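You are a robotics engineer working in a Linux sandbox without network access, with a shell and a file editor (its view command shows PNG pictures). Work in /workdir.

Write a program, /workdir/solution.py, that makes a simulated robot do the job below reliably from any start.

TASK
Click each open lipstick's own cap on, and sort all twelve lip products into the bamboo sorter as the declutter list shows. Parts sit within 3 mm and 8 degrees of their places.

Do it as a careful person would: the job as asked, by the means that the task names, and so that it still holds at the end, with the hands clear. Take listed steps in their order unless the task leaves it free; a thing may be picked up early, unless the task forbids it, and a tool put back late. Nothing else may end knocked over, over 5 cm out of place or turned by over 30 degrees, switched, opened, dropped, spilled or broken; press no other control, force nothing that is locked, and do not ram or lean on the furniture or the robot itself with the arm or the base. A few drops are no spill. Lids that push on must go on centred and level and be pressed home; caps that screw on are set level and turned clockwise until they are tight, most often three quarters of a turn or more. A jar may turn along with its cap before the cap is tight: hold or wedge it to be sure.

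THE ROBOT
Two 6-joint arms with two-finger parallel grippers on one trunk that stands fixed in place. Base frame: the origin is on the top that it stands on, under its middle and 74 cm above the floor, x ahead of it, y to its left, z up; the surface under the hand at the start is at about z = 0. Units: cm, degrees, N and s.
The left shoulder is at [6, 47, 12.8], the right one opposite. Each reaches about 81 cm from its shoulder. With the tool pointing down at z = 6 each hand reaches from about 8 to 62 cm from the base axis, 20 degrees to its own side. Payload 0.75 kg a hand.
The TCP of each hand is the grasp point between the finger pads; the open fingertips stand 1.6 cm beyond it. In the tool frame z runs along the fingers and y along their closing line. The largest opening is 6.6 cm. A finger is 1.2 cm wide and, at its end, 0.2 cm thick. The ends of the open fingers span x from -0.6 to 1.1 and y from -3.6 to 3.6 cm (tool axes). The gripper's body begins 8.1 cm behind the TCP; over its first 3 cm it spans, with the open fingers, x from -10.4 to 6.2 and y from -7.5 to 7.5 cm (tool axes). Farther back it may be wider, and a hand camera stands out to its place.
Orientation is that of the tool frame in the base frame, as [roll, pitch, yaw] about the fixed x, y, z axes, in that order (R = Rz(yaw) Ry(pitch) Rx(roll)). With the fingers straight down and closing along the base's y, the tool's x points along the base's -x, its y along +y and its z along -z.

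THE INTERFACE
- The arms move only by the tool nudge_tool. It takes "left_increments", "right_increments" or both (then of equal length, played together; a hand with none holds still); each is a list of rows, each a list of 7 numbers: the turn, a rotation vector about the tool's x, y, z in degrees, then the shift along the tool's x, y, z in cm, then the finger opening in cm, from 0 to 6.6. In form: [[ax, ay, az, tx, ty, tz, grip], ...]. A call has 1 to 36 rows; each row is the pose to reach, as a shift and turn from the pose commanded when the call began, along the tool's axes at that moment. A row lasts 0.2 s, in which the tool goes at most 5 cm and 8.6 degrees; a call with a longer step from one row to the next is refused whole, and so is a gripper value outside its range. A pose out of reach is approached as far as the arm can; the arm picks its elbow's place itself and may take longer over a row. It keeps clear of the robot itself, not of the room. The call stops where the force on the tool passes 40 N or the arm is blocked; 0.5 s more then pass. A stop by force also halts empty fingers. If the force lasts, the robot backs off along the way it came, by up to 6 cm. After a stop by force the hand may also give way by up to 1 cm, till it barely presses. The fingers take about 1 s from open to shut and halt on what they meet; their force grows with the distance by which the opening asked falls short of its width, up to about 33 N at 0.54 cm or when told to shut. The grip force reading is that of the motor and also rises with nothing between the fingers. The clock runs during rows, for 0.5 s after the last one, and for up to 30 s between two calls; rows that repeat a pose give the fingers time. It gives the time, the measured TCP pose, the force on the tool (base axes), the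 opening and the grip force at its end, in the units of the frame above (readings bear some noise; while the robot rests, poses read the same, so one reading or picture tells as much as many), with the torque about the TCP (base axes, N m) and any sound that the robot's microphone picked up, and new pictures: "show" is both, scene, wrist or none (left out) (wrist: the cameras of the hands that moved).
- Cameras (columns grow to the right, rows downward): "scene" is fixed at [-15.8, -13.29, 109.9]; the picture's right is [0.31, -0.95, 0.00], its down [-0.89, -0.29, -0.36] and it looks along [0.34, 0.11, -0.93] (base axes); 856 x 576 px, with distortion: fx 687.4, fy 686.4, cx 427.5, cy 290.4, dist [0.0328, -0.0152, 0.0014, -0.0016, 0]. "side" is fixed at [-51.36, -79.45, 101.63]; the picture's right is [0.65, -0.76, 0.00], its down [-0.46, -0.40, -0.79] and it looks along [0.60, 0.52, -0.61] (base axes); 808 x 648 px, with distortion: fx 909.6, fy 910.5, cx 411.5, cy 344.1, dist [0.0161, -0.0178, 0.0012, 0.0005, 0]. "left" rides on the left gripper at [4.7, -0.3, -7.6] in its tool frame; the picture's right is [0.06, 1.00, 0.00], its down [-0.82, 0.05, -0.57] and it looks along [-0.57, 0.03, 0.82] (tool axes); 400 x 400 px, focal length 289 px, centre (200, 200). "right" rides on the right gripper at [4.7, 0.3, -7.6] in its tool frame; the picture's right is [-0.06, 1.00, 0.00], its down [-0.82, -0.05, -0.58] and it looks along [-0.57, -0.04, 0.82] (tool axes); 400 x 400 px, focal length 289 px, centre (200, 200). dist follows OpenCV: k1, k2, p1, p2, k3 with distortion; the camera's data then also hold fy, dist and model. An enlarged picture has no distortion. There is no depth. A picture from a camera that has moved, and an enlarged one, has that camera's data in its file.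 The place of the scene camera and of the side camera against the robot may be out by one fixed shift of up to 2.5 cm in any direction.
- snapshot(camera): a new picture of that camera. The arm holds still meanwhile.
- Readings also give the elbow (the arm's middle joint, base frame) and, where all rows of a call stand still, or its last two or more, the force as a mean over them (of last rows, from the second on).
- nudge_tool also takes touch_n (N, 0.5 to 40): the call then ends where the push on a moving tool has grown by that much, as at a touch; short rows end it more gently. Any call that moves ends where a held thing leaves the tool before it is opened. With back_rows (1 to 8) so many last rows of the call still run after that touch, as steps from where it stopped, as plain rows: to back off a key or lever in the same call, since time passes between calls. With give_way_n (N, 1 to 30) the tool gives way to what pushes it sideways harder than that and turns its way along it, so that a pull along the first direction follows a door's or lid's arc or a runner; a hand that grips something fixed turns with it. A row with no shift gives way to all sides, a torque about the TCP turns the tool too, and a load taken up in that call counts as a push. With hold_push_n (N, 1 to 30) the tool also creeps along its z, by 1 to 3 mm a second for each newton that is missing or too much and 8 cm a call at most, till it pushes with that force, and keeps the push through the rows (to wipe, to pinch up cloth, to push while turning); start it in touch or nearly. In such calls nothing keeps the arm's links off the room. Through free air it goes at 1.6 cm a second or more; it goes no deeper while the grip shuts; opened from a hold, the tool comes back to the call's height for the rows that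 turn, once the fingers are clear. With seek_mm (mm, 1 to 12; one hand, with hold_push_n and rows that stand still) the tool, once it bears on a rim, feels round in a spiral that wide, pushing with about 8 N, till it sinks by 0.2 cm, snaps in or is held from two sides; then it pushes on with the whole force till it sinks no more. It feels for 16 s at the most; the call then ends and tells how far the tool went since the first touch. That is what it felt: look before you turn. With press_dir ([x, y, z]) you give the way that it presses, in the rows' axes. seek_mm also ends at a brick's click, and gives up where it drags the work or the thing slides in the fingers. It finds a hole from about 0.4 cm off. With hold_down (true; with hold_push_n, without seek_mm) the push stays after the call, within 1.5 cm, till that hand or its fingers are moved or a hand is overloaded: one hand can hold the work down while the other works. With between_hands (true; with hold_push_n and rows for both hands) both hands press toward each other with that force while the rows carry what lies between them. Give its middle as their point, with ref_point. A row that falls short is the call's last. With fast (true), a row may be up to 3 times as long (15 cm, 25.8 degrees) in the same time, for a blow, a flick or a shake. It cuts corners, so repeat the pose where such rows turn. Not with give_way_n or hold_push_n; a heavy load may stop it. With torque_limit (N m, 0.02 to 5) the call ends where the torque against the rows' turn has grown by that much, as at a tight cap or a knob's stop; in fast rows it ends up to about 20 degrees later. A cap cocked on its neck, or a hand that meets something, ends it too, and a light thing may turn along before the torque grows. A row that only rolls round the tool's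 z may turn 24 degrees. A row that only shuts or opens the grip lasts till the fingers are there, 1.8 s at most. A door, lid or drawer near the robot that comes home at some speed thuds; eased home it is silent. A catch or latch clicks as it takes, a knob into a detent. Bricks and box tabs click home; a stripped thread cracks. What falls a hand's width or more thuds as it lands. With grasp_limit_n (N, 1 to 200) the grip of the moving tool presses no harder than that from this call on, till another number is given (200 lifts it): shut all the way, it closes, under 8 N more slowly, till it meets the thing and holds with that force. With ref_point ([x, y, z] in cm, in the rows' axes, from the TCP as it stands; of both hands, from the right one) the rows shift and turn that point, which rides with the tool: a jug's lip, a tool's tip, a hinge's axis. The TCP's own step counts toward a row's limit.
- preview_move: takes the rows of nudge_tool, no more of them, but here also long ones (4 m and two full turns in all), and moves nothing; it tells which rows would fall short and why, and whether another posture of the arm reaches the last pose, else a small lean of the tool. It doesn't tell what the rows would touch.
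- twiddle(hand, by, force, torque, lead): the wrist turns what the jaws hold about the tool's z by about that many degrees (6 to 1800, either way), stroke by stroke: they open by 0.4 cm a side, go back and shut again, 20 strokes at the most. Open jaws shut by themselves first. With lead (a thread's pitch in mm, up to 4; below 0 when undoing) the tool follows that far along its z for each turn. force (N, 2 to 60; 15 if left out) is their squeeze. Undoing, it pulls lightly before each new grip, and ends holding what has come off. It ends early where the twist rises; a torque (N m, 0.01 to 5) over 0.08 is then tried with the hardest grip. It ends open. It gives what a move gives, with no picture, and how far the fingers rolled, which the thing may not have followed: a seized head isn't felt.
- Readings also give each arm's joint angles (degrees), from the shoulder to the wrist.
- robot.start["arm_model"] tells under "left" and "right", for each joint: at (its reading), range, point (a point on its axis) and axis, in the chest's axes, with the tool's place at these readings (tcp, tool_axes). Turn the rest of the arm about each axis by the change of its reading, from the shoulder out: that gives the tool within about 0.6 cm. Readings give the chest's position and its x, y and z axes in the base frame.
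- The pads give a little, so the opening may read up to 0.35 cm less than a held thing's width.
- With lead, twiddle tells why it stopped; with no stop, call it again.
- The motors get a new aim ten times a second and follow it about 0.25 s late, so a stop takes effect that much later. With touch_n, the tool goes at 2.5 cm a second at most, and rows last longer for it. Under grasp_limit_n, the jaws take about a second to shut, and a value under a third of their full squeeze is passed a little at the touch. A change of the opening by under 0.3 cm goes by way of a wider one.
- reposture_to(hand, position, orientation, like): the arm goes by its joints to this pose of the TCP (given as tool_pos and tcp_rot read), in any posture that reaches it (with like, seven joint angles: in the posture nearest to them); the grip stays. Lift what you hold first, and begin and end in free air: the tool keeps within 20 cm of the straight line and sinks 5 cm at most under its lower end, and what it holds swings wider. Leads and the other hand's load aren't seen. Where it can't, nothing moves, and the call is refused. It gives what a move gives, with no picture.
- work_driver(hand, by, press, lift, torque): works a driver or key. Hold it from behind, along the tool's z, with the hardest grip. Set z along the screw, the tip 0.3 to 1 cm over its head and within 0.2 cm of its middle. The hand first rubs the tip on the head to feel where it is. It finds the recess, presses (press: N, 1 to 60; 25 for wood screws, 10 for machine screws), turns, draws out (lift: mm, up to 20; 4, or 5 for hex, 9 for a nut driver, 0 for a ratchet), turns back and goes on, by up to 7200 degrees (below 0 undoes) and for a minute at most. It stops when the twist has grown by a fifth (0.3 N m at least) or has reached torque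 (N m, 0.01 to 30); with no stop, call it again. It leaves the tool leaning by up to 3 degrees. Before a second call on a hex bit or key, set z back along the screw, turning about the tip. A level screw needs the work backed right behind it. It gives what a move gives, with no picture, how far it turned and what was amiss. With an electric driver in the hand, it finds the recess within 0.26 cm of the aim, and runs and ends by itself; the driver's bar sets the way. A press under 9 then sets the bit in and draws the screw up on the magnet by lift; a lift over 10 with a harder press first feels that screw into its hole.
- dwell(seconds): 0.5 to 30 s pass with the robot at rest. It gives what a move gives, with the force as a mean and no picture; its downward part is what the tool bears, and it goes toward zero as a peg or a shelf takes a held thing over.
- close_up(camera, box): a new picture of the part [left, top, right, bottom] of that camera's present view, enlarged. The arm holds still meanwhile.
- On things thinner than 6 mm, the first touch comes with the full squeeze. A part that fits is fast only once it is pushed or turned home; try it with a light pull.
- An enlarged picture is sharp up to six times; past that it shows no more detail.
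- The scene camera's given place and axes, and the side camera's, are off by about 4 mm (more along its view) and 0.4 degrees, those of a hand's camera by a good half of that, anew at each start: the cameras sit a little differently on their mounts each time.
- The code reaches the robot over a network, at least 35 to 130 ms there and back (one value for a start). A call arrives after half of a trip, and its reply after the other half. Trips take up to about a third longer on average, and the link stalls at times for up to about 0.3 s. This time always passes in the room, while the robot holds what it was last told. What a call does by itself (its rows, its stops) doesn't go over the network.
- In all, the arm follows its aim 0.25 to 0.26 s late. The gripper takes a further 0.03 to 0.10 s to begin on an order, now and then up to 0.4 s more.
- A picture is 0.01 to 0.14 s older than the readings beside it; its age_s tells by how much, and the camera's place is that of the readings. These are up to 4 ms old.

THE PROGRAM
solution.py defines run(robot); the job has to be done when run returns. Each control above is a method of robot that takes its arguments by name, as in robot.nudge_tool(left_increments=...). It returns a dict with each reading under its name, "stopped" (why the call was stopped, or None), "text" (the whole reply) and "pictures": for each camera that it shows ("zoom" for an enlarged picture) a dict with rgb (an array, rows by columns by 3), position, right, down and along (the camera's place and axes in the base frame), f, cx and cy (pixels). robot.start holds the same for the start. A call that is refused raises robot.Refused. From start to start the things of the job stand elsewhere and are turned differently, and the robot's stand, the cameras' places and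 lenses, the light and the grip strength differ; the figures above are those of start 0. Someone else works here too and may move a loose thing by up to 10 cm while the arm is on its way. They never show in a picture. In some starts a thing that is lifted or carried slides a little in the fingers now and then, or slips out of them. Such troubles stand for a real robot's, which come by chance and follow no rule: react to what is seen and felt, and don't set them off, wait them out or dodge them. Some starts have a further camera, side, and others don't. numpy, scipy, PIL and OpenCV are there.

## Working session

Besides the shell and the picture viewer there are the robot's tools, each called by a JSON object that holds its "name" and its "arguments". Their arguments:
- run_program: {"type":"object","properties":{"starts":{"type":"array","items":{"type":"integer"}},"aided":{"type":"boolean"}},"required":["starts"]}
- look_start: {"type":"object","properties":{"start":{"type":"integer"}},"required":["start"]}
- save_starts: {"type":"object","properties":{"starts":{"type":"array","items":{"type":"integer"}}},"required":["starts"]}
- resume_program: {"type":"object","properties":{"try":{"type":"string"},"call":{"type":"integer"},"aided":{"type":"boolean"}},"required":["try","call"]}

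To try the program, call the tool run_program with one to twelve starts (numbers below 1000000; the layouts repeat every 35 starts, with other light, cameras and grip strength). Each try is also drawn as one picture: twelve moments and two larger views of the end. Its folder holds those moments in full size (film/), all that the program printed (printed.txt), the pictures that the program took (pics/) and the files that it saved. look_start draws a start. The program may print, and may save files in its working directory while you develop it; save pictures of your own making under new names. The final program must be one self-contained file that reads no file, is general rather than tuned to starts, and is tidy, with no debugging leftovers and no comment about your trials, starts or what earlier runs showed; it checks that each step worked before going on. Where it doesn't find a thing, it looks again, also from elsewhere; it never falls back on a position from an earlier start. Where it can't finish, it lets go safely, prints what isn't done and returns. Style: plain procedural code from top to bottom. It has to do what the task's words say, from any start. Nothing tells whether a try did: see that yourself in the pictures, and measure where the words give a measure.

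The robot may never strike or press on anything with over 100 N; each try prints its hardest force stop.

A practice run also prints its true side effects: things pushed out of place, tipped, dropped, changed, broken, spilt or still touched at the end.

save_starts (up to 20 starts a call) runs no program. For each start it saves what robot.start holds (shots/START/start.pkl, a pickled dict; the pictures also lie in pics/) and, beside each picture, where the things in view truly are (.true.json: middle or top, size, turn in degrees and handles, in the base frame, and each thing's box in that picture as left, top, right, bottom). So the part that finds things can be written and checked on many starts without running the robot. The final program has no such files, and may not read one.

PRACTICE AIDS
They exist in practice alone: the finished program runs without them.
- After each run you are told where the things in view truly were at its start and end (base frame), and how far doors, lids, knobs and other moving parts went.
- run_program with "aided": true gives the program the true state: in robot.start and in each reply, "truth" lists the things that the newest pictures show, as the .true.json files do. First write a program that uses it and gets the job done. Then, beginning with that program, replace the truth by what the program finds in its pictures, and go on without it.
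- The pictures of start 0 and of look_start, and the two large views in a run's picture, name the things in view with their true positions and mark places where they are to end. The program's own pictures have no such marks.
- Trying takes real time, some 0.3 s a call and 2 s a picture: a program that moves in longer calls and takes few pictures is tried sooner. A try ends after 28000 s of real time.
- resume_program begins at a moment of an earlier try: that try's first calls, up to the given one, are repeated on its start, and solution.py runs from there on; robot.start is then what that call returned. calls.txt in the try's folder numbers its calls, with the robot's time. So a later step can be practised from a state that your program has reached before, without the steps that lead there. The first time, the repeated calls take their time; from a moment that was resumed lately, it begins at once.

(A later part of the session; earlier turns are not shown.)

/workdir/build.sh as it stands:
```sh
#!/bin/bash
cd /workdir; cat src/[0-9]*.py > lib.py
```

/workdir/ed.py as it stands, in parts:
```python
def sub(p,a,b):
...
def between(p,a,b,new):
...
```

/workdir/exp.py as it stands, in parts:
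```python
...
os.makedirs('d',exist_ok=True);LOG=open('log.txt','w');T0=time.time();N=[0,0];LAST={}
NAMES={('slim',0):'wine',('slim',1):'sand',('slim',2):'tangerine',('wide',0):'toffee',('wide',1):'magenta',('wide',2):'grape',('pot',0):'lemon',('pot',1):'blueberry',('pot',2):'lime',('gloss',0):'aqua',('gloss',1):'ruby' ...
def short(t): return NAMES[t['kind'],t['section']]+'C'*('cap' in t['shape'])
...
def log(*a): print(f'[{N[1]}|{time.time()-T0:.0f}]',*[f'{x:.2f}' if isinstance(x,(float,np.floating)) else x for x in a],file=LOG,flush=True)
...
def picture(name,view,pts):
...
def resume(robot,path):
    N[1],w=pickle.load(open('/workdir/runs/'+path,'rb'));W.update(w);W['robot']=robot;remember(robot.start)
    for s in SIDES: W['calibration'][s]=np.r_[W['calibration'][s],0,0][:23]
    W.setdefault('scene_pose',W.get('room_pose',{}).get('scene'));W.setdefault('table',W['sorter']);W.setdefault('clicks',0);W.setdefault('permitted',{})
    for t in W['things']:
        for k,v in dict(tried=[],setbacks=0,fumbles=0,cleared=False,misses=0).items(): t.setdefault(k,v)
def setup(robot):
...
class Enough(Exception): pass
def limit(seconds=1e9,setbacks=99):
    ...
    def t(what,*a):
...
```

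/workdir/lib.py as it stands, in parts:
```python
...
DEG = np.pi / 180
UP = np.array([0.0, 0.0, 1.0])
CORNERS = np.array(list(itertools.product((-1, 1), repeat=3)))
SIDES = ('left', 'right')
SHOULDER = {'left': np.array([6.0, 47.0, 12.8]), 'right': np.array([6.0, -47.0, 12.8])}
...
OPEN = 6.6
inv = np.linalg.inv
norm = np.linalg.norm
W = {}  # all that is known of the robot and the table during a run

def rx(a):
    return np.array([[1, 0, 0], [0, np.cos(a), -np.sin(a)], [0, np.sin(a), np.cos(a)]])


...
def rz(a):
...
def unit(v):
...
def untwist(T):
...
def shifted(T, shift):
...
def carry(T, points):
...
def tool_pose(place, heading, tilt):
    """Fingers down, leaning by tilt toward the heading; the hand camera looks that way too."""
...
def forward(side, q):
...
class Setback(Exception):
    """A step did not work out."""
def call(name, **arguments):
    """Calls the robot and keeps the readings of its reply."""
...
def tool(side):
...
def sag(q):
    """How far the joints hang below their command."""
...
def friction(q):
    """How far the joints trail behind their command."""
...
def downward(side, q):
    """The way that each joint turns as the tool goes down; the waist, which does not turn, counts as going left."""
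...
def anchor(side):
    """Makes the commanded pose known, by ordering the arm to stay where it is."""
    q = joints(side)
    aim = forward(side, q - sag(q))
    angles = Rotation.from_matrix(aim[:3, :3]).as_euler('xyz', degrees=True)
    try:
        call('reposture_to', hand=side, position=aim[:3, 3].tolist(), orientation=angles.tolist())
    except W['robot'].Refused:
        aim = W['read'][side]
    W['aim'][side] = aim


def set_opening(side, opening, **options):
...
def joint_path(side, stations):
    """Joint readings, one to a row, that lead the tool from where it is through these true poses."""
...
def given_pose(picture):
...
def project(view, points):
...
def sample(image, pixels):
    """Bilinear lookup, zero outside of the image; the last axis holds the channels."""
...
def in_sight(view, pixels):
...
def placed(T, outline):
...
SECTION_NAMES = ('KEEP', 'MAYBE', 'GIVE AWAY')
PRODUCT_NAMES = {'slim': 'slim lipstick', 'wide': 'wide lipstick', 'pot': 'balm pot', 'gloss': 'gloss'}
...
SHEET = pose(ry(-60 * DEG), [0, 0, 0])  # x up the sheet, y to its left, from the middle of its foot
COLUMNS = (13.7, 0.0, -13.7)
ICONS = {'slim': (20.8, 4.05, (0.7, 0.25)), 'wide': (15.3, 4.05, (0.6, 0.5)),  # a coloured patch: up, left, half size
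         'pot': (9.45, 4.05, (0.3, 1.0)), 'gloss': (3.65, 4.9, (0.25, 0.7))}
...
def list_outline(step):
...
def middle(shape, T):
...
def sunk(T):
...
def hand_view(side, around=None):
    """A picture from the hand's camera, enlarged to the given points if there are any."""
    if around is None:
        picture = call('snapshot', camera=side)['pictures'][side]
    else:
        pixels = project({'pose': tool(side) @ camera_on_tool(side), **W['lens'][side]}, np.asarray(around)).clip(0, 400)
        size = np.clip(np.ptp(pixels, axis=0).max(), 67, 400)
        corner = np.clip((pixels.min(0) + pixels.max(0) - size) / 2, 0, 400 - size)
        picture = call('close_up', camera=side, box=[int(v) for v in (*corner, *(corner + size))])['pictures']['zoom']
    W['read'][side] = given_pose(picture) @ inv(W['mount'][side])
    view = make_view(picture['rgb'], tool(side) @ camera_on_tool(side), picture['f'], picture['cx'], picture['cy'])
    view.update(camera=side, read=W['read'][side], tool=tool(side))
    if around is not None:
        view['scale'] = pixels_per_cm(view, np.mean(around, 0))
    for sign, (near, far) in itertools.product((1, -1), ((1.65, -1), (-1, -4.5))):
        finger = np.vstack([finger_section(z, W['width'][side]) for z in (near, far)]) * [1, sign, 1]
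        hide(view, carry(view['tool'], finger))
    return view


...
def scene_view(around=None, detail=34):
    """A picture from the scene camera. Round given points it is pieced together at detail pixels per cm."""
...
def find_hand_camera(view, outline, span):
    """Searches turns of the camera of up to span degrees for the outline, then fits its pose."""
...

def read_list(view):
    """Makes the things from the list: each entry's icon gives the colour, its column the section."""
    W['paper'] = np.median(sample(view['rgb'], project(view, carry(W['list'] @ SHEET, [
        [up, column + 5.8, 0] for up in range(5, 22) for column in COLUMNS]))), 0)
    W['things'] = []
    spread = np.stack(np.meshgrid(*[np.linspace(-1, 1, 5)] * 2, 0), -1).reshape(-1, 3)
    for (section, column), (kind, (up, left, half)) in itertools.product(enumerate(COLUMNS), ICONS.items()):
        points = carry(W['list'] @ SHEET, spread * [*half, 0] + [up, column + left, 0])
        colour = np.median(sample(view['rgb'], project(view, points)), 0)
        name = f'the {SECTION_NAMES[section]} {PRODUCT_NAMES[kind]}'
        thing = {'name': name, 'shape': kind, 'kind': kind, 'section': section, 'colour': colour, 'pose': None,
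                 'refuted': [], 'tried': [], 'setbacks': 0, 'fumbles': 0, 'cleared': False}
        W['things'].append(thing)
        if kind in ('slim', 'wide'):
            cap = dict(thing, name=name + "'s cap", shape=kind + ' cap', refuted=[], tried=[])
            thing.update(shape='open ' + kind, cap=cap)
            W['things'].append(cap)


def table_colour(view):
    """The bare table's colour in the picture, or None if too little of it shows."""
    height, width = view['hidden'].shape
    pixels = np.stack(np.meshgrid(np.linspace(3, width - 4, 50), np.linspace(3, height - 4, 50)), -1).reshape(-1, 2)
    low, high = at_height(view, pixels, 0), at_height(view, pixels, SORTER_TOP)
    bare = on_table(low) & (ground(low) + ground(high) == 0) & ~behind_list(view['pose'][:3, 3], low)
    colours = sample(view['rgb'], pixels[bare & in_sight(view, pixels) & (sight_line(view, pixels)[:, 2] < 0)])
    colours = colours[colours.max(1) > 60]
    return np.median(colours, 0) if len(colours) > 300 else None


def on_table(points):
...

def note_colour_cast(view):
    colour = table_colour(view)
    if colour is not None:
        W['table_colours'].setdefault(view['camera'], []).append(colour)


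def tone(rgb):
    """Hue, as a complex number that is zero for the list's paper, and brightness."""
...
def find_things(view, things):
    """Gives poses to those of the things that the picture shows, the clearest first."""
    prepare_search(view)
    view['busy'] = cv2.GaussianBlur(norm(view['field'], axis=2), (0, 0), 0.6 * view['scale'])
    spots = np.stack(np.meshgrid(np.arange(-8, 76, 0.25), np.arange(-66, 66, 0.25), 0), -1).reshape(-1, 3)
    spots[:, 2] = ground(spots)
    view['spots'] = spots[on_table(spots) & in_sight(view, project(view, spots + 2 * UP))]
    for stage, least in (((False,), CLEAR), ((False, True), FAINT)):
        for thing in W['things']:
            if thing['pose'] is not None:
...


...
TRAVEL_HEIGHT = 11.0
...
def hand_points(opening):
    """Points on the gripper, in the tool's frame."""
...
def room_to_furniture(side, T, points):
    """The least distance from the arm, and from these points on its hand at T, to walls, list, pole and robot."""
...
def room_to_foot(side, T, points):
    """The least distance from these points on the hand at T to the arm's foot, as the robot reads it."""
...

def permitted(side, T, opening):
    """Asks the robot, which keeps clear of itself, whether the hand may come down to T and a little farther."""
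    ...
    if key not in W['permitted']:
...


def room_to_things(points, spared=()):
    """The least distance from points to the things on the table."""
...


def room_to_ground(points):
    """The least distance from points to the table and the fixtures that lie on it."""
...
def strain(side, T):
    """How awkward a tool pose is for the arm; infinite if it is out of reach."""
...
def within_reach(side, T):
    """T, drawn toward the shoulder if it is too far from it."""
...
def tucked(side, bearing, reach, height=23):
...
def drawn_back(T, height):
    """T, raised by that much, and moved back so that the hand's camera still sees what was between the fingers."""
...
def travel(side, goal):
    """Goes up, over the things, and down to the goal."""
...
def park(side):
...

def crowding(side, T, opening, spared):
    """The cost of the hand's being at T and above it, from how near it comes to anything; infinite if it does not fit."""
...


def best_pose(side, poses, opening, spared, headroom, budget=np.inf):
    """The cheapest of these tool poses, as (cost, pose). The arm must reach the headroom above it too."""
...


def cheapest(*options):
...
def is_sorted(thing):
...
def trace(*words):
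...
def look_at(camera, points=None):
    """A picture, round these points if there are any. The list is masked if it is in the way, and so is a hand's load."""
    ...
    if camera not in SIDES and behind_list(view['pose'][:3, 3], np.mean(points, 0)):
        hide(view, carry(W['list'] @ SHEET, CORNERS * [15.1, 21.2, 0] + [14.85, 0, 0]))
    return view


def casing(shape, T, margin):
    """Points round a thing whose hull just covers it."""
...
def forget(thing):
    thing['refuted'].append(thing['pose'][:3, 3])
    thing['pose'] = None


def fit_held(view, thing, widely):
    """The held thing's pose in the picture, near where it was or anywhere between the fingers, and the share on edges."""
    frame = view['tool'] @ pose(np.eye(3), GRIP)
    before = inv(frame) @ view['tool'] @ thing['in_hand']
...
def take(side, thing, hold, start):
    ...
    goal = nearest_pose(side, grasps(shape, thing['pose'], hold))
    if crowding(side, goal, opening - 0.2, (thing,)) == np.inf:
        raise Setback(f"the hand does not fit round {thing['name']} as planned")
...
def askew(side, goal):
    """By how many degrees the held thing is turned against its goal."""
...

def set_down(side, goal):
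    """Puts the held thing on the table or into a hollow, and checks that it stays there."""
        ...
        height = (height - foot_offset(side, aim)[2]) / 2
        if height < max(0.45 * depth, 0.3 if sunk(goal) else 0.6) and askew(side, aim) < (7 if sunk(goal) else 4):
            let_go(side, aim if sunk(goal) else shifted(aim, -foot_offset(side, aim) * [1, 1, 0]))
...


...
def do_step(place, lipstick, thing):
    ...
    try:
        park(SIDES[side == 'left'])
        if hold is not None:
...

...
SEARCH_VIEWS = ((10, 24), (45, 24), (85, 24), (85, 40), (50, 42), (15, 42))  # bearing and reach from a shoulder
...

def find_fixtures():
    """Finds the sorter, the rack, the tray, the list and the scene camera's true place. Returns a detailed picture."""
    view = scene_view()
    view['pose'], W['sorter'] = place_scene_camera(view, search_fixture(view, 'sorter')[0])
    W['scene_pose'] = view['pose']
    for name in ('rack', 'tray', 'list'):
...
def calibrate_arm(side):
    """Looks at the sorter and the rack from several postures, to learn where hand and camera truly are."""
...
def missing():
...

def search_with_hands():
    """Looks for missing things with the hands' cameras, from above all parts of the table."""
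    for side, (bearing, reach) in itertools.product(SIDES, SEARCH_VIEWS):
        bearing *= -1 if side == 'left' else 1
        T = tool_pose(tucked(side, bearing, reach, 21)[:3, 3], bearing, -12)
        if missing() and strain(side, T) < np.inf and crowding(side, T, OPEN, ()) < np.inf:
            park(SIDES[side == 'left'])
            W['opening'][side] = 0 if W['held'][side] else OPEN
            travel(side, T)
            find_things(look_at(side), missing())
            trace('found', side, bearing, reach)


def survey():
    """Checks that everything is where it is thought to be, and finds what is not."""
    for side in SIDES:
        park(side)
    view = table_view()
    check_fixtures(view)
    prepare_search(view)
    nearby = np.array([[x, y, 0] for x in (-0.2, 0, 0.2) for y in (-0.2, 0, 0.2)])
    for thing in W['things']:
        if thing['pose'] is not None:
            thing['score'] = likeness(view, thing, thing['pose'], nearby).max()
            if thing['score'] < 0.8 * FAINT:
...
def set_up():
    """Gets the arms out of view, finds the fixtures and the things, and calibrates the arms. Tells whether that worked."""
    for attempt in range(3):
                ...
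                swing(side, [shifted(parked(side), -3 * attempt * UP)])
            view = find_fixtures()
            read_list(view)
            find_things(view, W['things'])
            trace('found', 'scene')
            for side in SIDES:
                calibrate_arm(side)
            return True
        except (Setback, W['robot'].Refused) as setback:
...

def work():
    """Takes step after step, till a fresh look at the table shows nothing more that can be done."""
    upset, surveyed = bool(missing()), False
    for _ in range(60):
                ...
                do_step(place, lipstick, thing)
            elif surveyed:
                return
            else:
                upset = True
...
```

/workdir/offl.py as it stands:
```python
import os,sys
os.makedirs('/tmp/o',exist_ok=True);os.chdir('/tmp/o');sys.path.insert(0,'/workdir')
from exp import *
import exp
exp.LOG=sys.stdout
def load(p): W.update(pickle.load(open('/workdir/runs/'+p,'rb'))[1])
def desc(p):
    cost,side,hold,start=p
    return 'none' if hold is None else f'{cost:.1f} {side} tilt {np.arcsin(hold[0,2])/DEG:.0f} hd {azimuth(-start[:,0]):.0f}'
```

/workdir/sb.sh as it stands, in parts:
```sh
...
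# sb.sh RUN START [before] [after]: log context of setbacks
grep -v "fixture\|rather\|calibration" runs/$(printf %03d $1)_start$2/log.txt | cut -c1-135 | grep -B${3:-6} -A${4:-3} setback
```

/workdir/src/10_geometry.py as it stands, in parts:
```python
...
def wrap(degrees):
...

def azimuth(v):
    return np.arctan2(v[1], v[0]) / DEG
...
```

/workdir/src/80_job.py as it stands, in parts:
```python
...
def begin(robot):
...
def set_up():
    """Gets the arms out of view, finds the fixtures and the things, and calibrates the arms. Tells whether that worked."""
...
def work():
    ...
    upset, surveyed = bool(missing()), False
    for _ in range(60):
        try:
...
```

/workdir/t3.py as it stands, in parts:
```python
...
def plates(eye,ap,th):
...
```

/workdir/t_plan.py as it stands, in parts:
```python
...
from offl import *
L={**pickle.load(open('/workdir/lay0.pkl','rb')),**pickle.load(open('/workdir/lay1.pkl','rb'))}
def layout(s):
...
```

```bash
cd /workdir; export OMP_NUM_THREADS=1; cat > /tmp/a.py <<'EOF'
import sys;sys.path.insert(0,'/workdir')
from offl import *
import glob,collections
nums=lambda l:[float(x) for x in l[l.rfind('['):].strip('[] \n').split()]
D=collections.defaultdict(list);M=collections.defaultdict(list)
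for run in sorted(glob.glob('/workdir/runs/0[23][679]_start*')):
    if not any(k in run for k in ('027','029','036')): continue
    L=open(run+'/log.txt').read().splitlines();out=[]
    for i,l in enumerate(L):
        w=l.split()
        if w[1]=='width' and 'held' in L[i+1]:
            n=L[i+1].split()[2];k='gloss' if n in('aqua','ruby','amber') else 'pot' if n in('lemon','lime','blueberry') else 'cap' if n[-1]=='C' else 'lip'
            D[k].append(nums(L[i+1])[5])
        if w[1]=='down' and 'locate' in L[i+1] and sunk:
            n=L[i+1].split()[2];k='gloss' if n in('aqua','ruby','amber') else 'pot' if n in('lemon','lime','blueberry') else 'cap' if n[-1]=='C' else 'lip'
            z=float(L[i+1][L[i+1].find('[',2):].split(']')[0].split()[-1])
            if z>.6: M[k].append(norm(nums(L[i+1])))
for k in D: print(k,len(D[k]),np.percentile(D[k],[0,10,25,50,75,90,100]),np.percentile(M[k]or[0],[25,50,75,90,97,100]))
L={**pickle.load(open('/workdir/lay0.pkl','rb')),**pickle.load(open('/workdir/lay1.pkl','rb'))}
for s in [*range(35),*range(1000,1020)]:
    st=pickle.load(open(f'/workdir/shots/{s}/start.pkl','rb'));p=st['pictures']['scene']
    lens={'pose':given_pose(p),'f':p['f'],'centre':np.array([p['cx'],p['cy']])}
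    P=carry(L[s%35]['list']@SHEET,[[20.8,c+4.05,0] for c in COLUMNS]);u=project(lens,P);h,w=p['rgb'].shape[:2]
    Q=project(lens,np.array([t['pose'][:3,3] for t in L[s%35]['things'] if t['pose'] is not None]))
    print(s,f"{min(u.min(),([w,h]-u).min()):.0f},{min(Q.min(),([w,h]-Q).min()):.0f}",p['position'] if s>=1000 else '',end=' | ')
EOF
python3 /tmp/a.py
```

```text
Traceback (most recent call last):
  File "/tmp/a.py", line 13, in <module>
    D[k].append(nums(L[i+1])[5])
                ~~~~^^^^^^^^
  File "/tmp/a.py", line 4, in <lambda>
    nums=lambda l:[float(x) for x in l[l.rfind('['):].strip('[] \n').split()]
                   ~~~~~^^^
ValueError: could not convert string to float: '303|1003]'
```

```bash
cd /workdir; export OMP_NUM_THREADS=1; sed -i "s/and 'held' in L\[i+1\]:/and 'change' in L[i+1]:/" /tmp/a.py; python3 /tmp/a.py
```

```text
cap 75 [-0.42 -0.15 -0.07  0.01  0.08  0.15  0.33] [0. 0. 0. 0. 0. 0.]
gloss 47 [-0.27 -0.17 -0.12 -0.05  0.04  0.11  0.25] [0.06 0.09 0.11 0.15 0.17 0.25]
pot 44 [-0.63 -0.22 -0.16 -0.08 -0.02  0.06  0.1 ] [0.08 0.11 0.15 0.26 0.34 0.35]
lip 83 [-0.41 -0.08 -0.01  0.06  0.12  0.2   0.56] [0.04 0.07 0.09 0.17 0.26 0.31]
0 54,122  | 1 47,107  | 2 62,134  | 3 147,128  | 4 215,73  | 5 76,129  | 6 215,68  | 7 103,87  | 8 65,100  | 9 34,114  | 10 106,131  | 11 134,75  | 12 120,187  | 13 140,67  | 14 130,170  | 15 73,71  | 16 35,127  | 17 42,136  | 18 79,85  | 19 17,110  | 20 101,161  | 21 70,116  | 22 112,145  | 23 131,80  | 24 102,74  | 25 217,64  | 26 32,118  | 27 34,114  | 28 49,127  | 29 89,100  | 30 107,76  | 31 118,126  | 32 102,145  | 33 193,84  | 34 198,65  | 1000 73,109 [ -5.56  -7.16 107.85] | 1001 208,79 [ 31.12 -15.99 114.52] | 1002 51,99 [  4.38 -19.61 114.41] | 1003 106,74 [  0.13 -18.01 109.12] | 1004 158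,75 [ 50.43 -27.23 112.72] | 1005 199,67 [ 42.8   36.3  112.68] | 1006 79,144 [ -1.74  20.1  111.69] | 1007 206,84 [ 13.23 -35.22 112.55] | 1008 131,86 [ 39.85 -16.38 116.26] | 1009 94,114 [  0.47  -9.36 113.4 ] | 1010 154,65 [ 38.72  10.61 153.21] | 1011 73,109 [ -8.23   1.65 108.97] | 1012 89,99 [  4.47  -8.63 112.42] | 1013 153,62 [ 37.34  28.13 111.83] | 1014 156,124 [  9.61  19.14 145.43] | 1015 96,139 [ -8.48   2.64 114.96] | 1016 40,151 [  6.42  -0.43 113.88] | 1017 109,102 [  3.95 -16.56 116.61] | 1018 118,136 [ 16.49   8.24 113.34] | 1019 30,109 [  1.29  -7.   114.74] | 
```

```bash
cd /workdir; cat > /tmp/a.py <<'EOF'
import glob,numpy as np
nums=lambda l:np.array([float(x) for x in l[l.rfind('['):].strip('[] \n').split()])
for run in sorted(glob.glob('/workdir/runs/0[23][6789]_start*')):
    try: L=open(run+'/log.txt').read().splitlines()
    except: continue
    out=[]
    for i,l in enumerate(L):
        w=l.split()
        if w[1]=='held' and 'change' in l:
            x=nums(l)
            if (np.linalg.norm(x[:3])>5 or np.linalg.norm(x[3:])>.4) and 'change' not in L[i+1]:
                j=i-1
                while L[j].split()[1]=='held': j-=1
                out.append(f"{w[0].split('|')[0][1:]}{w[2][:3]+'C'*(w[2][-1]=='C')} {L[j].split()[1][:4]} {x[1]:.0f}d,{x[3]:.1f},{x[5]:.1f}")
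        if 'not in the fingers' in l or 'thud' in l or 'left the tool' in l: out.append(l[:60])
    print(run[-11:],' | '.join(out))
EOF
python3 /tmp/a.py; grep -h '!!' runs/0{27,28,29,36}*/log.txt | cut -d' ' -f2- | sort | uniq -c
```

```text
/026_start0 394lem widt -49d,0.2,-0.4 | 397lem setb 13d,0.2,0.1
/027_start1 
/027_start3 
/027_start5 
/027_start6 403sanC push 0d,0.1,-0.5 | 418sanC widt -1d,0.2,-0.5
028_start11 
028_start33 
028_start34 
/028_start7 
029_start45 
029_start47 341lem widt 10d,-0.1,0.1
029_start51 138sanC line 1d,0.3,-0.5 | 142sanC aske 1d,0.4,-0.9 | [303|1003] !! nudge_tool stopped in row 5 (left hand): the h | [303|1003] setback stopped in row 5 (left hand): the held th | 459blu widt 0d,0.1,0.5
029_start56 396lem widt -0d,0.1,-0.6
036_start46 493lem widt 1d,-0.0,0.5
036_start59 861tan push 6d,-0.1,0.0
036_start69 
036_start80 
     70 !! nudge_tool None snap
      1 !! nudge_tool stopped in row 5 (left hand): the held thing left the tool; the commanded pose is now the measured one None
```

```bash
cd /workdir; python3 - <<'EOF'
from ed import *
p='src/60_planning.py'
between(p,"def permitted(","def room_to_things(",'''def permitted(side, T, opening, margin):
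    """Asks the robot, which keeps clear of itself, whether the hand may come down to T and by the margin nearer to its foot."""
    key = (side, opening, margin, *T.round(2).ravel())
    if key not in W['permitted']:
        if not W['held'][side] and not 0 <= W['opening'][side] - opening < 0.4:
            set_opening(side, opening)  # the preview goes by the present opening
        deeper = shifted(T, margin * unit(SHOULDER[side] * [1, 1, 0] - T[:3, 3]) - (margin + 0.1) * UP)
        path = joint_path(side, [shifted(T, TRAVEL_HEIGHT * UP), deeper])
        path[-1] += friction(path[-1]) * downward(side, path[-1]) - sag(path[-1])
        rows = [[*untwist(inv(W['aim'][side]) @ forward(side, q)).tolist(), opening] for q in path[::-1 - len(path) // 7][::-1]]
        short = call('preview_move', **{side + '_increments': rows}).get(side + ' hand would fall short', '')
        W['permitted'][key] = str(len(rows)) not in short.split('(')[0]
    return W['permitted'][key]


''')
between(p,"def crowding(","def best_pose(",'''def crowding(side, T, opening, spared, margin=0.2):
    """The cost of the hand's being at T and above it, from how near it comes to anything; infinite if it lacks the margin."""
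    hand = hand_points(opening)
    points = carry(T, hand)
    if points[:, 2].min() < 0:
        return np.inf
    room = min(room_to_things(points, spared), room_to_ground(points[points[:, 2] > points[:, 2].min() + 0.7])) - 0.05
    if room < margin or room_to_ground(points) < margin - 0.2:
        return np.inf
    for higher in (T, within_reach(side, shifted(T, 8 * UP)), within_reach(side, drawn_back(T, 8))):
        room = min(room, room_to_furniture(side, higher, hand) - 0.5)
    if room < margin or room_to_foot(side, T, hand) < 2.5 and not permitted(side, T, opening, margin):
        return np.inf
    return 4 * max(0, 1 - (room - margin) / 1.2) ** 2


''')
p='src/70_handling.py'
sub(p,"if crowding(side, goal, opening - 0.2, (thing,)) == np.inf:","if crowding(side, goal, opening, (thing,), 0.0) == np.inf:")
sub(p,"""    thing['refuted'].append(thing['pose'][:3, 3])
    thing['pose'] = None
""","""    thing['refuted'].append(thing['pose'][:3, 3])
    lose(thing)


def lose(thing):
    thing.update(last_place=thing['pose'][:3, 3], pose=None)
""")
sub(p,"""        if height < max(0.45 * depth, 0.3 if sunk(goal) else 0.6) and askew(side, aim) < (7 if sunk(goal) else 4):""",
"""        if height < drop_allowed(side, depth) and askew(side, aim) < (7 if sunk(goal) else 4):""")
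sub(p,"""def set_down(side, goal):""",'''def drop_allowed(side, depth):
    """How far above its floor the held thing may be let go. Its lowest corner or the fingertips may touch before its foot."""
    if depth < 0.1:
        return 0.6
    thing = W['held'][side]
    T = tool(side) @ thing['in_hand']
    lowest = min(casing(thing['shape'], T, 0)[:, 2].min(), carry(tool(side), hand_points(round(W['width'][side], 1)))[:, 2].min() - depth)
    return min(depth - 0.15, max(0.45 * depth, T[2, 3] - lowest + 0.25))


def set_down(side, goal):''')
p='src/55_finding.py'
between(p,"def read_list(view):","def table_colour(view):",'''def list_colours(view):
    """The paper's colour, and that of each icon which the picture shows, by section and kind."""
    def pixels(points):
        return project(view, carry(W['list'] @ SHEET, points))

    blank = pixels([[up, column + 5.8, 0] for up in range(5, 22) for column in COLUMNS])
    spread, icons = np.stack(np.meshgrid(*[np.linspace(-1, 1, 5)] * 2, 0), -1).reshape(-1, 3), {}
    for (section, column), (kind, (up, left, half)) in itertools.product(enumerate(COLUMNS), ICONS.items()):
        patch = pixels(spread * [*half, 0] + [up, column + left, 0])
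        if in_sight(view, patch).all():
            icons[section, kind] = np.median(sample(view['rgb'], patch), 0)
    return np.median(sample(view['rgb'], blank[in_sight(view, blank)]), 0), icons


def list_by_hand(section, kind):
    """A picture of an icon on the list from a hand's camera."""
    icon = carry(W['list'] @ SHEET, [ICONS[kind][0], COLUMNS[section], 0])
    poses = [tool_pose(icon + rz(heading * DEG) @ [-19, 0, 4], heading, 25) for heading in range(-40, 41, 10)]
    cost, T, side = cheapest(*((*best_pose(side, poses, OPEN, (), 0), side) for side in SIDES))
    if cost == np.inf:
        raise Setback('no hand gets a view of the list')
    travel(side, T)
    view = hand_view(side)
    view['pose'], share, _, _ = find_hand_camera(view, placed(W['list'], list_outline(0.4)), 4)
    park(side)
    if share < 0.5:
        raise Setback('the list cannot be made out')
    return view


def read_list():
    """Makes the things from the list: each entry's icon gives the colour, its column the section."""
    W['paper'], icons = list_colours(scene_view(carry(W['list'] @ SHEET, SHEET_CORNERS), 16))
    things = []
    for section, kind in itertools.product(range(len(COLUMNS)), ICONS):
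        if (section, kind) not in icons:
            paper, more = list_colours(list_by_hand(section, kind))
            icons = {entry: colour * W['paper'] / paper for entry, colour in more.items()} | icons
        name = f'the {SECTION_NAMES[section]} {PRODUCT_NAMES[kind]}'
        if (section, kind) not in icons:
            raise Setback(f'the list does not show {name}')
        thing = {'name': name, 'shape': kind, 'kind': kind, 'section': section, 'colour': icons[section, kind], 'pose': None,
                 'last_place': None, 'refuted': [], 'tried': [], 'setbacks': 0, 'fumbles': 0, 'cleared': False}
        things.append(thing)
        if kind in ('slim', 'wide'):
            cap = dict(thing, name=name + "'s cap", shape=kind + ' cap', refuted=[], tried=[])
            thing.update(shape='open ' + kind, cap=cap)
            things.append(cap)
    W['things'] = things


''')
sub(p,"""    view['spots'] = spots[on_table(spots) & in_sight(view, project(view, spots + 2 * UP))]
""","""    view['spots'] = spots[on_table(spots) & (room_to_robot(spots) > 0) & in_sight(view, project(view, spots + 2 * UP))]
""")
sub(p,"""def note_colour_cast(view):""",'''def room_to_robot(points):
    """The distance along the table to the foot of the pole and to the arms' base plates."""
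    return np.min([norm(points[:, :2], axis=1) - 6] + [norm(points[:, :2] - SHOULDER[side][:2], axis=1) - 10.5 for side in SIDES], 0)


def note_colour_cast(view):''')
sub('src/40_fixtures.py',"COLUMNS = (","SHEET_CORNERS = CORNERS * [15.1, 21.2, 0] + [14.85, 0, 0]\nCOLUMNS = (")
sub('src/70_handling.py',"CORNERS * [15.1, 21.2, 0] + [14.85, 0, 0]))","SHEET_CORNERS))")
p='src/80_job.py'
sub(p,""" and the scene camera's true place. Returns a detailed picture.\"\"\"""",""" and the scene camera's true place.\"\"\"""")
sub(p,"""    note_colour_cast(view)
    return view
""","""    note_colour_cast(view)
""")
between(p,"def search_with_hands():","def survey():",'''def search_with_hands():
    """Looks for missing things with the hands' cameras, from above all parts of the table; first where they last were."""
    places = [thing['last_place'] for thing in missing() if thing['last_place'] is not None]

    def remoteness(T):
        return min((norm(T[:2, 3] - place[:2]) for place in places), default=0)

    views = {side: sorted((search_pose(side, *view) for view in SEARCH_VIEWS), key=remoteness) for side in SIDES}
    for side in sorted(SIDES, key=lambda side: remoteness(views[side][0])):
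        for T in views[side]:
            if missing() and strain(side, T) < np.inf and crowding(side, T, OPEN, ()) < np.inf:
                park(other_side(side))
                W['opening'][side] = 0 if W['held'][side] else OPEN
                travel(side, T)
                find_things(look_at(side), missing())
                trace('found', side, T[:2, 3])


def search_pose(side, bearing, reach):
    bearing *= -1 if side == 'left' else 1
    return tool_pose(tucked(side, bearing, reach, 21)[:3, 3], bearing, -12)


''')
sub(p,"""                thing['pose'] = None
    trace('checked'""","""                lose(thing)
    trace('checked'""")
sub(p,"""finds the fixtures and the things, and calibrates the arms.""","""finds the fixtures, calibrates the arms and reads the list.""")
sub(p,"""            view = find_fixtures()
            read_list(view)
            find_things(view, W['things'])
            trace('found', 'scene')
            for side in SIDES:
                calibrate_arm(side)
""","""            find_fixtures()
            for side in SIDES:
                calibrate_arm(side)
            read_list()
""")
sub(p,"upset, surveyed = bool(missing()), False","upset, surveyed = True, False")
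sub(p,"""            elif surveyed:
                return
""","""            elif surveyed and not doubt_the_rest():
                return
""")
sub(p,"""def work():""",'''def doubt_the_rest():
    """Forgets where the things are that no step is found for, as they may be mistaken. Tells whether there were any."""
    doubtful = [thing for thing in W['things'] if thing['pose'] is not None and not is_sorted(thing) and not thing['refuted']]
    for thing in doubtful:
        forget(thing)
    return bool(doubtful)


def work():''')
sub('src/70_handling.py',"park(SIDES[side == 'left'])","park(other_side(side))")
sub('src/10_geometry.py',"def rx(a):","def other_side(side):\n    return SIDES[side == 'left']\n\n\ndef rx(a):")
sub('exp.py',"cleared=False,misses=0)","cleared=False,misses=0,last_place=None)")
EOF
cat ed.py; ./build.sh; python3 -c "import lib"; grep -n "def wrap\|wrap(" lib.py
```

```text
def sub(p,a,b):
    p='/workdir/'+p;s=open(p).read();assert a in s,(p,a);open(p,'w').write(s.replace(a,b))
def between(p,a,b,new):
    p='/workdir/'+p;s=open(p).read();i=s.index(a);j=len(s) if b is None else s.index(b,i+1);open(p,'w').write(s[:i]+new+s[j:])
47:def wrap(degrees):
```

```bash
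cd /workdir; python3 - <<'EOF'
from ed import *
between('src/10_geometry.py',"def wrap(","def azimuth(","")
sub('src/80_job.py',"for _ in range(60):","for _ in range(80):")
EOF
./build.sh; cat > solution.py <<'EOF'
import sys; sys.path.insert(0,'/workdir')
from exp import *
def run(robot):
    begin(robot);print(set_up())
    ref={(t['section'],t['kind']):t['colour'] for t in W['things']}
    for sec,kind in ((0,'slim'),(1,'wide'),(2,'slim')):
        v=list_by_hand(sec,kind);picture('list',v,placed(W['list'],list_outline(0.6))[:,:3])
        paper,ic=list_colours(v)
        print(sec,len(ic),' '.join(f"{NAMES[k[1],k[0]][:3]}:{abs(tone(c*W['paper']/paper)[0]-tone(ref[k])[0]):.2f}/{(c*W['paper']/paper).sum()/ref[k].sum():.1f}" for k,c in ic.items()))
    limit(0)
    try: work()
    except Enough: pass
EOF
```

```text
(no output)
```

{"name": "run_program", "arguments": {"starts": [46,1019,1010]}}

```text
start 46: the program ran to its end; ended at 207 s after 79 calls; force stops 0; side effects: none; picture: runs/038_start46/film.png
truly, at the start (base frame, cm): slim wine lipstick middle [41.9, 32.6, 4.8], turned -93.0 degrees; slim sand lipstick middle [42.4, 41.7, 4.8], turned -93.0 degrees; slim tangerine lipstick middle [36.9, 37.4, 4.8], turned -93.0 degrees; toffee lipstick middle [38.5, 53.3, 3.4], turned 116.0 degrees; magenta lipstick middle [17.4, 31.5, 1.0], turned -91.0 degrees; grape lipstick middle [25.6, 33.4, 1.0], turned -100.0 degrees; lemon balm pot middle [10.7, -33.5, 1.2], turned 144.0 degrees; blueberry balm pot middle [10.8, -14.2, 1.2], turned -83.0 degrees; lime balm pot middle [40.9, -30.4, 1.6], turned 37.0 degrees; square aqua gloss middle [16.7, 0.2, 0.9], turned -66.0 degrees; square ruby gloss middle [21.9, -46.9, 0.9],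 turned -15.0 degrees; square amber gloss middle [48.3, -39.1, 0.9], turned 86.0 degrees; slim wine lipstick cap middle [46.0, 21.2, 2.1], turned -51.0 degrees; slim sand lipstick cap middle [20.0, 39.3, 2.1], turned -32.0 degrees; slim tangerine lipstick cap middle [26.2, 41.0, 2.1], turned 88.0 degrees; toffee lipstick cap middle [21.5, 44.0, 1.9], turned -140.0 degrees
truly, at the end (base frame, cm): slim wine lipstick middle [41.9, 32.6, 4.8], turned -93.0 degrees; slim sand lipstick middle [42.4, 41.7, 4.8], turned -93.0 degrees; slim tangerine lipstick middle [36.9, 37.4, 4.8], turned -93.0 degrees; toffee lipstick middle [38.5, 53.3, 3.4], turned 116.0 degrees; magenta lipstick middle [17.4, 31.5, 1.0], turned -91.0 degrees; grape lipstick middle [25.6, 33.4, 1.0], turned -100.0 degrees; lemon balm pot middle [10.7, -33.5, 1.2], turned 144.0 degrees; blueberry balm pot middle [10.8, -14.2, 1.2], turned -83.0 degrees; lime balm pot middle [40.9, -30.4, 1.6], turned 37.0 degrees; square aqua gloss middle [16.7, 0.2, 0.9], turned -66.0 degrees; square ruby gloss middle [21.9, -46.9, 0.9], turned -15.0 degrees; square amber gloss middle [48.3, -39.1, 0.9], turned 86.0 degrees; slim wine lipstick cap middle [46.0, 21.2, 2.1], turned -51.0 degrees; slim sand lipstick cap middle [20.0, 39.3, 2.1], turned -32.0 degrees; slim tangerine lipstick cap middle [26.2, 41.0, 2.1], turned 88.0 degrees; toffee lipstick cap middle [21.5, 44.0, 1.9], turned -140.0 degrees
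True
0 5 win:0.00/1.1 tof:0.01/1.0 lem:0.00/1.1 aqu:0.00/1.1 rub:0.01/1.1
1 7 aqu:0.01/1.0 san:0.00/1.0 mag:0.01/1.0 blu:0.00/1.0 rub:0.01/1.0 tan:0.03/1.0 gra:0.00/1.0
2 2 tan:0.03/1.0 gra:0.00/1.0

start 1019: the program ran to its end; ended at 207 s after 78 calls; force stops 0; side effects: none; picture: runs/038_start1019/film.png
truly, at the start (base frame, cm): slim wine lipstick middle [40.6, 33.4, 4.8], turned -90.0 degrees; slim sand lipstick middle [40.6, 42.6, 4.8], turned -90.0 degrees; slim tangerine lipstick middle [35.4, 38.0, 4.8], turned -90.0 degrees; toffee lipstick middle [50.9, 34.7, 3.4], turned 32.0 degrees; magenta lipstick middle [24.0, 49.5, 3.4], turned -37.0 degrees; grape lipstick middle [22.8, 26.4, 3.4], turned 8.0 degrees; lemon balm pot middle [36.6, -33.6, 1.6], turned -39.0 degrees; blueberry balm pot middle [20.1, -29.2, 1.2], turned 129.0 degrees; lime balm pot middle [18.1, -16.6, 1.2], turned -146.0 degrees; square aqua gloss middle [39.7, -46.4, 0.9], turned 13.0 degrees; square ruby gloss middle [57.8, -28.3, 0.9], turned -53.0 degrees; square amber gloss middle [36.7, -25.0, 1.3], turned -19.0 degrees; slim wine lipstick cap middle [21.1, 45.0, 2.1], turned -167.0 degrees; slim sand lipstick cap middle [20.3, 4.4, 2.1], turned -122.0 degrees; slim tangerine lipstick cap middle [42.4, 25.1, 2.1], turned -8.0 degrees; toffee lipstick cap middle [20.7, 35.9, 1.9], turned 163.0 degrees
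truly, at the end (base frame, cm): slim wine lipstick middle [40.6, 33.4, 4.8], turned -90.0 degrees; slim sand lipstick middle [40.6, 42.6, 4.8], turned -90.0 degrees; slim tangerine lipstick middle [35.4, 38.0, 4.8], turned -90.0 degrees; toffee lipstick middle [50.9, 34.7, 3.4], turned 32.0 degrees; magenta lipstick middle [24.0, 49.5, 3.4], turned -37.0 degrees; grape lipstick middle [22.8, 26.4, 3.4], turned 8.0 degrees; lemon balm pot middle [36.6, -33.6, 1.6], turned -39.0 degrees; blueberry balm pot middle [20.1, -29.2, 1.2], turned 129.0 degrees; lime balm pot middle [18.1, -16.6, 1.2], turned -146.0 degrees; square aqua gloss middle [39.7, -46.4, 0.9], turned 13.0 degrees; square ruby gloss middle [57.8, -28.3, 0.9], turned -53.0 degrees; square amber gloss middle [36.7, -25.0, 1.3], turned -19.0 degrees; slim wine lipstick cap middle [21.1, 45.0, 2.1], turned -167.0 degrees; slim sand lipstick cap middle [20.3, 4.4, 2.1], turned -122.0 degrees; slim tangerine lipstick cap middle [42.4, 25.1, 2.1], turned -8.0 degrees; toffee lipstick cap middle [20.7, 35.9, 1.9], turned 163.0 degrees
True
0 5 win:0.03/1.0 tof:0.03/1.0 lem:0.02/1.0 aqu:0.02/1.0 rub:0.02/1.1
1 5 san:0.00/1.0 mag:0.01/1.0 blu:0.01/1.0 rub:0.01/1.0 tan:0.02/1.0
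2 3 tan:0.02/1.0 gra:0.01/0.9 amb:0.01/0.9

start 1010: the program ran to its end; ended at 215 s after 80 calls; force stops 0; side effects: none; picture: runs/038_start1010/film.png
truly, at the start (base frame, cm): slim wine lipstick middle [37.7, 36.0, 4.8], turned 0.0 degrees; slim sand lipstick middle [28.5, 36.0, 4.8], turned 0.0 degrees; slim tangerine lipstick middle [33.1, 30.8, 4.8], turned 0.0 degrees; toffee lipstick middle [36.2, 40.5, 3.4], turned 145.0 degrees; magenta lipstick middle [22.1, 0.7, 3.4], turned 91.0 degrees; grape lipstick middle [23.4, 26.6, 3.4], turned -143.0 degrees; lemon balm pot middle [21.7, -22.7, 1.2], turned -19.0 degrees; blueberry balm pot middle [28.1, -38.5, 1.6], turned 7.0 degrees; lime balm pot middle [48.8, -51.4, 1.2], turned 133.0 degrees; square aqua gloss middle [24.5, -52.5, 0.9], turned -43.0 degrees; square ruby gloss middle [50.4, -27.0, 0.9], turned -37.0 degrees; square amber gloss middle [33.8, -29.5, 1.3], turned 143.0 degrees; slim wine lipstick cap middle [47.1, 13.6, 2.1], turned 178.0 degrees; slim sand lipstick cap middle [40.8, 45.0, 2.1], turned 49.0 degrees; slim tangerine lipstick cap middle [20.3, 35.0, 2.1], turned -94.0 degrees; toffee lipstick cap middle [25.4, 42.1, 1.9], turned 138.0 degrees
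truly, at the end (base frame, cm): slim wine lipstick middle [37.7, 36.0, 4.8], turned 0.0 degrees; slim sand lipstick middle [28.5, 36.0, 4.8], turned 0.0 degrees; slim tangerine lipstick middle [33.1, 30.8, 4.8], turned 0.0 degrees; toffee lipstick middle [36.2, 40.5, 3.4], turned 145.0 degrees; magenta lipstick middle [22.1, 0.7, 3.4], turned 91.0 degrees; grape lipstick middle [23.4, 26.6, 3.4], turned -143.0 degrees; lemon balm pot middle [21.7, -22.7, 1.2], turned -19.0 degrees; blueberry balm pot middle [28.1, -38.5, 1.6], turned 7.0 degrees; lime balm pot middle [48.8, -51.4, 1.2], turned 133.0 degrees; square aqua gloss middle [24.5, -52.5, 0.9], turned -43.0 degrees; square ruby gloss middle [50.4, -27.0, 0.9], turned -37.0 degrees; square amber gloss middle [33.8, -29.5, 1.3], turned 143.0 degrees; slim wine lipstick cap middle [47.1, 13.6, 2.1], turned 178.0 degrees; slim sand lipstick cap middle [40.8, 45.0, 2.1], turned 49.0 degrees; slim tangerine lipstick cap middle [20.3, 35.0, 2.1], turned -94.0 degrees; toffee lipstick cap middle [25.4, 42.1, 1.9], turned 138.0 degrees
True
0 6 win:0.00/1.0 tof:0.01/1.0 lem:0.01/1.0 aqu:0.01/1.1 san:0.01/1.0 rub:0.01/1.1
1 4 san:0.01/1.0 mag:0.01/1.0 blu:0.00/1.0 amb:0.00/0.9
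2 4 rub:0.01/1.0 tan:0.02/1.0 gra:0.00/1.0 amb:0.00/0.9
```

```bash
cd /workdir; cat > stub_look.py <<'EOF'
import sys; sys.path.insert(0,'/workdir')
from exp import *
def run(robot):
    limit(0)
    try: lib.run(robot)
    except Enough: pass
EOF
cp stub_look.py solution.py
cat > chk.py <<'EOF'
from offl import *
import glob,re
L={**pickle.load(open('/workdir/lay0.pkl','rb')),**pickle.load(open('/workdir/lay1.pkl','rb'))}
for r in sys.argv[1:]:
  for run in sorted(glob.glob(f'/workdir/runs/{int(r):03d}_start*')):
    s=int(run.split('start')[1]);fs=sorted(glob.glob(run+'/s*.pkl'),key=lambda f:int(re.findall(r's(\d+)\.pkl',f)[0]))
    if not fs: print(s,'NO STEP');continue
    n,w=pickle.load(open(fs[0],'rb'));ref={short(t):t for t in L[s%35]['things']};out=[];errs=[]
    for t in w['things']:
        o=ref[short(t)]
        if t['pose'] is None: out.append(short(t)+' MISSING');continue
        if o['pose'] is None: out.append(f"{short(t)} noref {t['pose'][:3,3]}");continue
        e=norm(middle(t['shape'],t['pose'])-middle(t['shape'],o['pose']));errs.append(e)
        if e>.8: out.append(f"{short(t)} OFF {t['pose'][:3,3]} ref {o['pose'][:3,3]}")
        elif t['score']<.45: out.append(f"{short(t)}:{t['score']:.2f}")
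    log_=open(run+'/log.txt').read()
    print(s,s%35,'calls',n,'cal',re.findall(r'calibration \w+ (\d+)',log_),'fix',min(re.findall(r'fixture \w+ ([\d.]+)',log_)),'hand views',len(re.findall('found (left|right)',log_)),f'med {np.median(errs):.2f}',*out)
EOF
python3 chk.py 38
```

```text
1010 30 calls 80 cal ['9', '7'] fix 0.63 hand views 0 med 0.07
1019 4 calls 78 cal ['9', '7'] fix 0.62 hand views 0 med 0.05 sand:0.40
46 11 calls 79 cal ['9', '7'] fix 0.81 hand views 0 med 0.09 magenta:0.43
```

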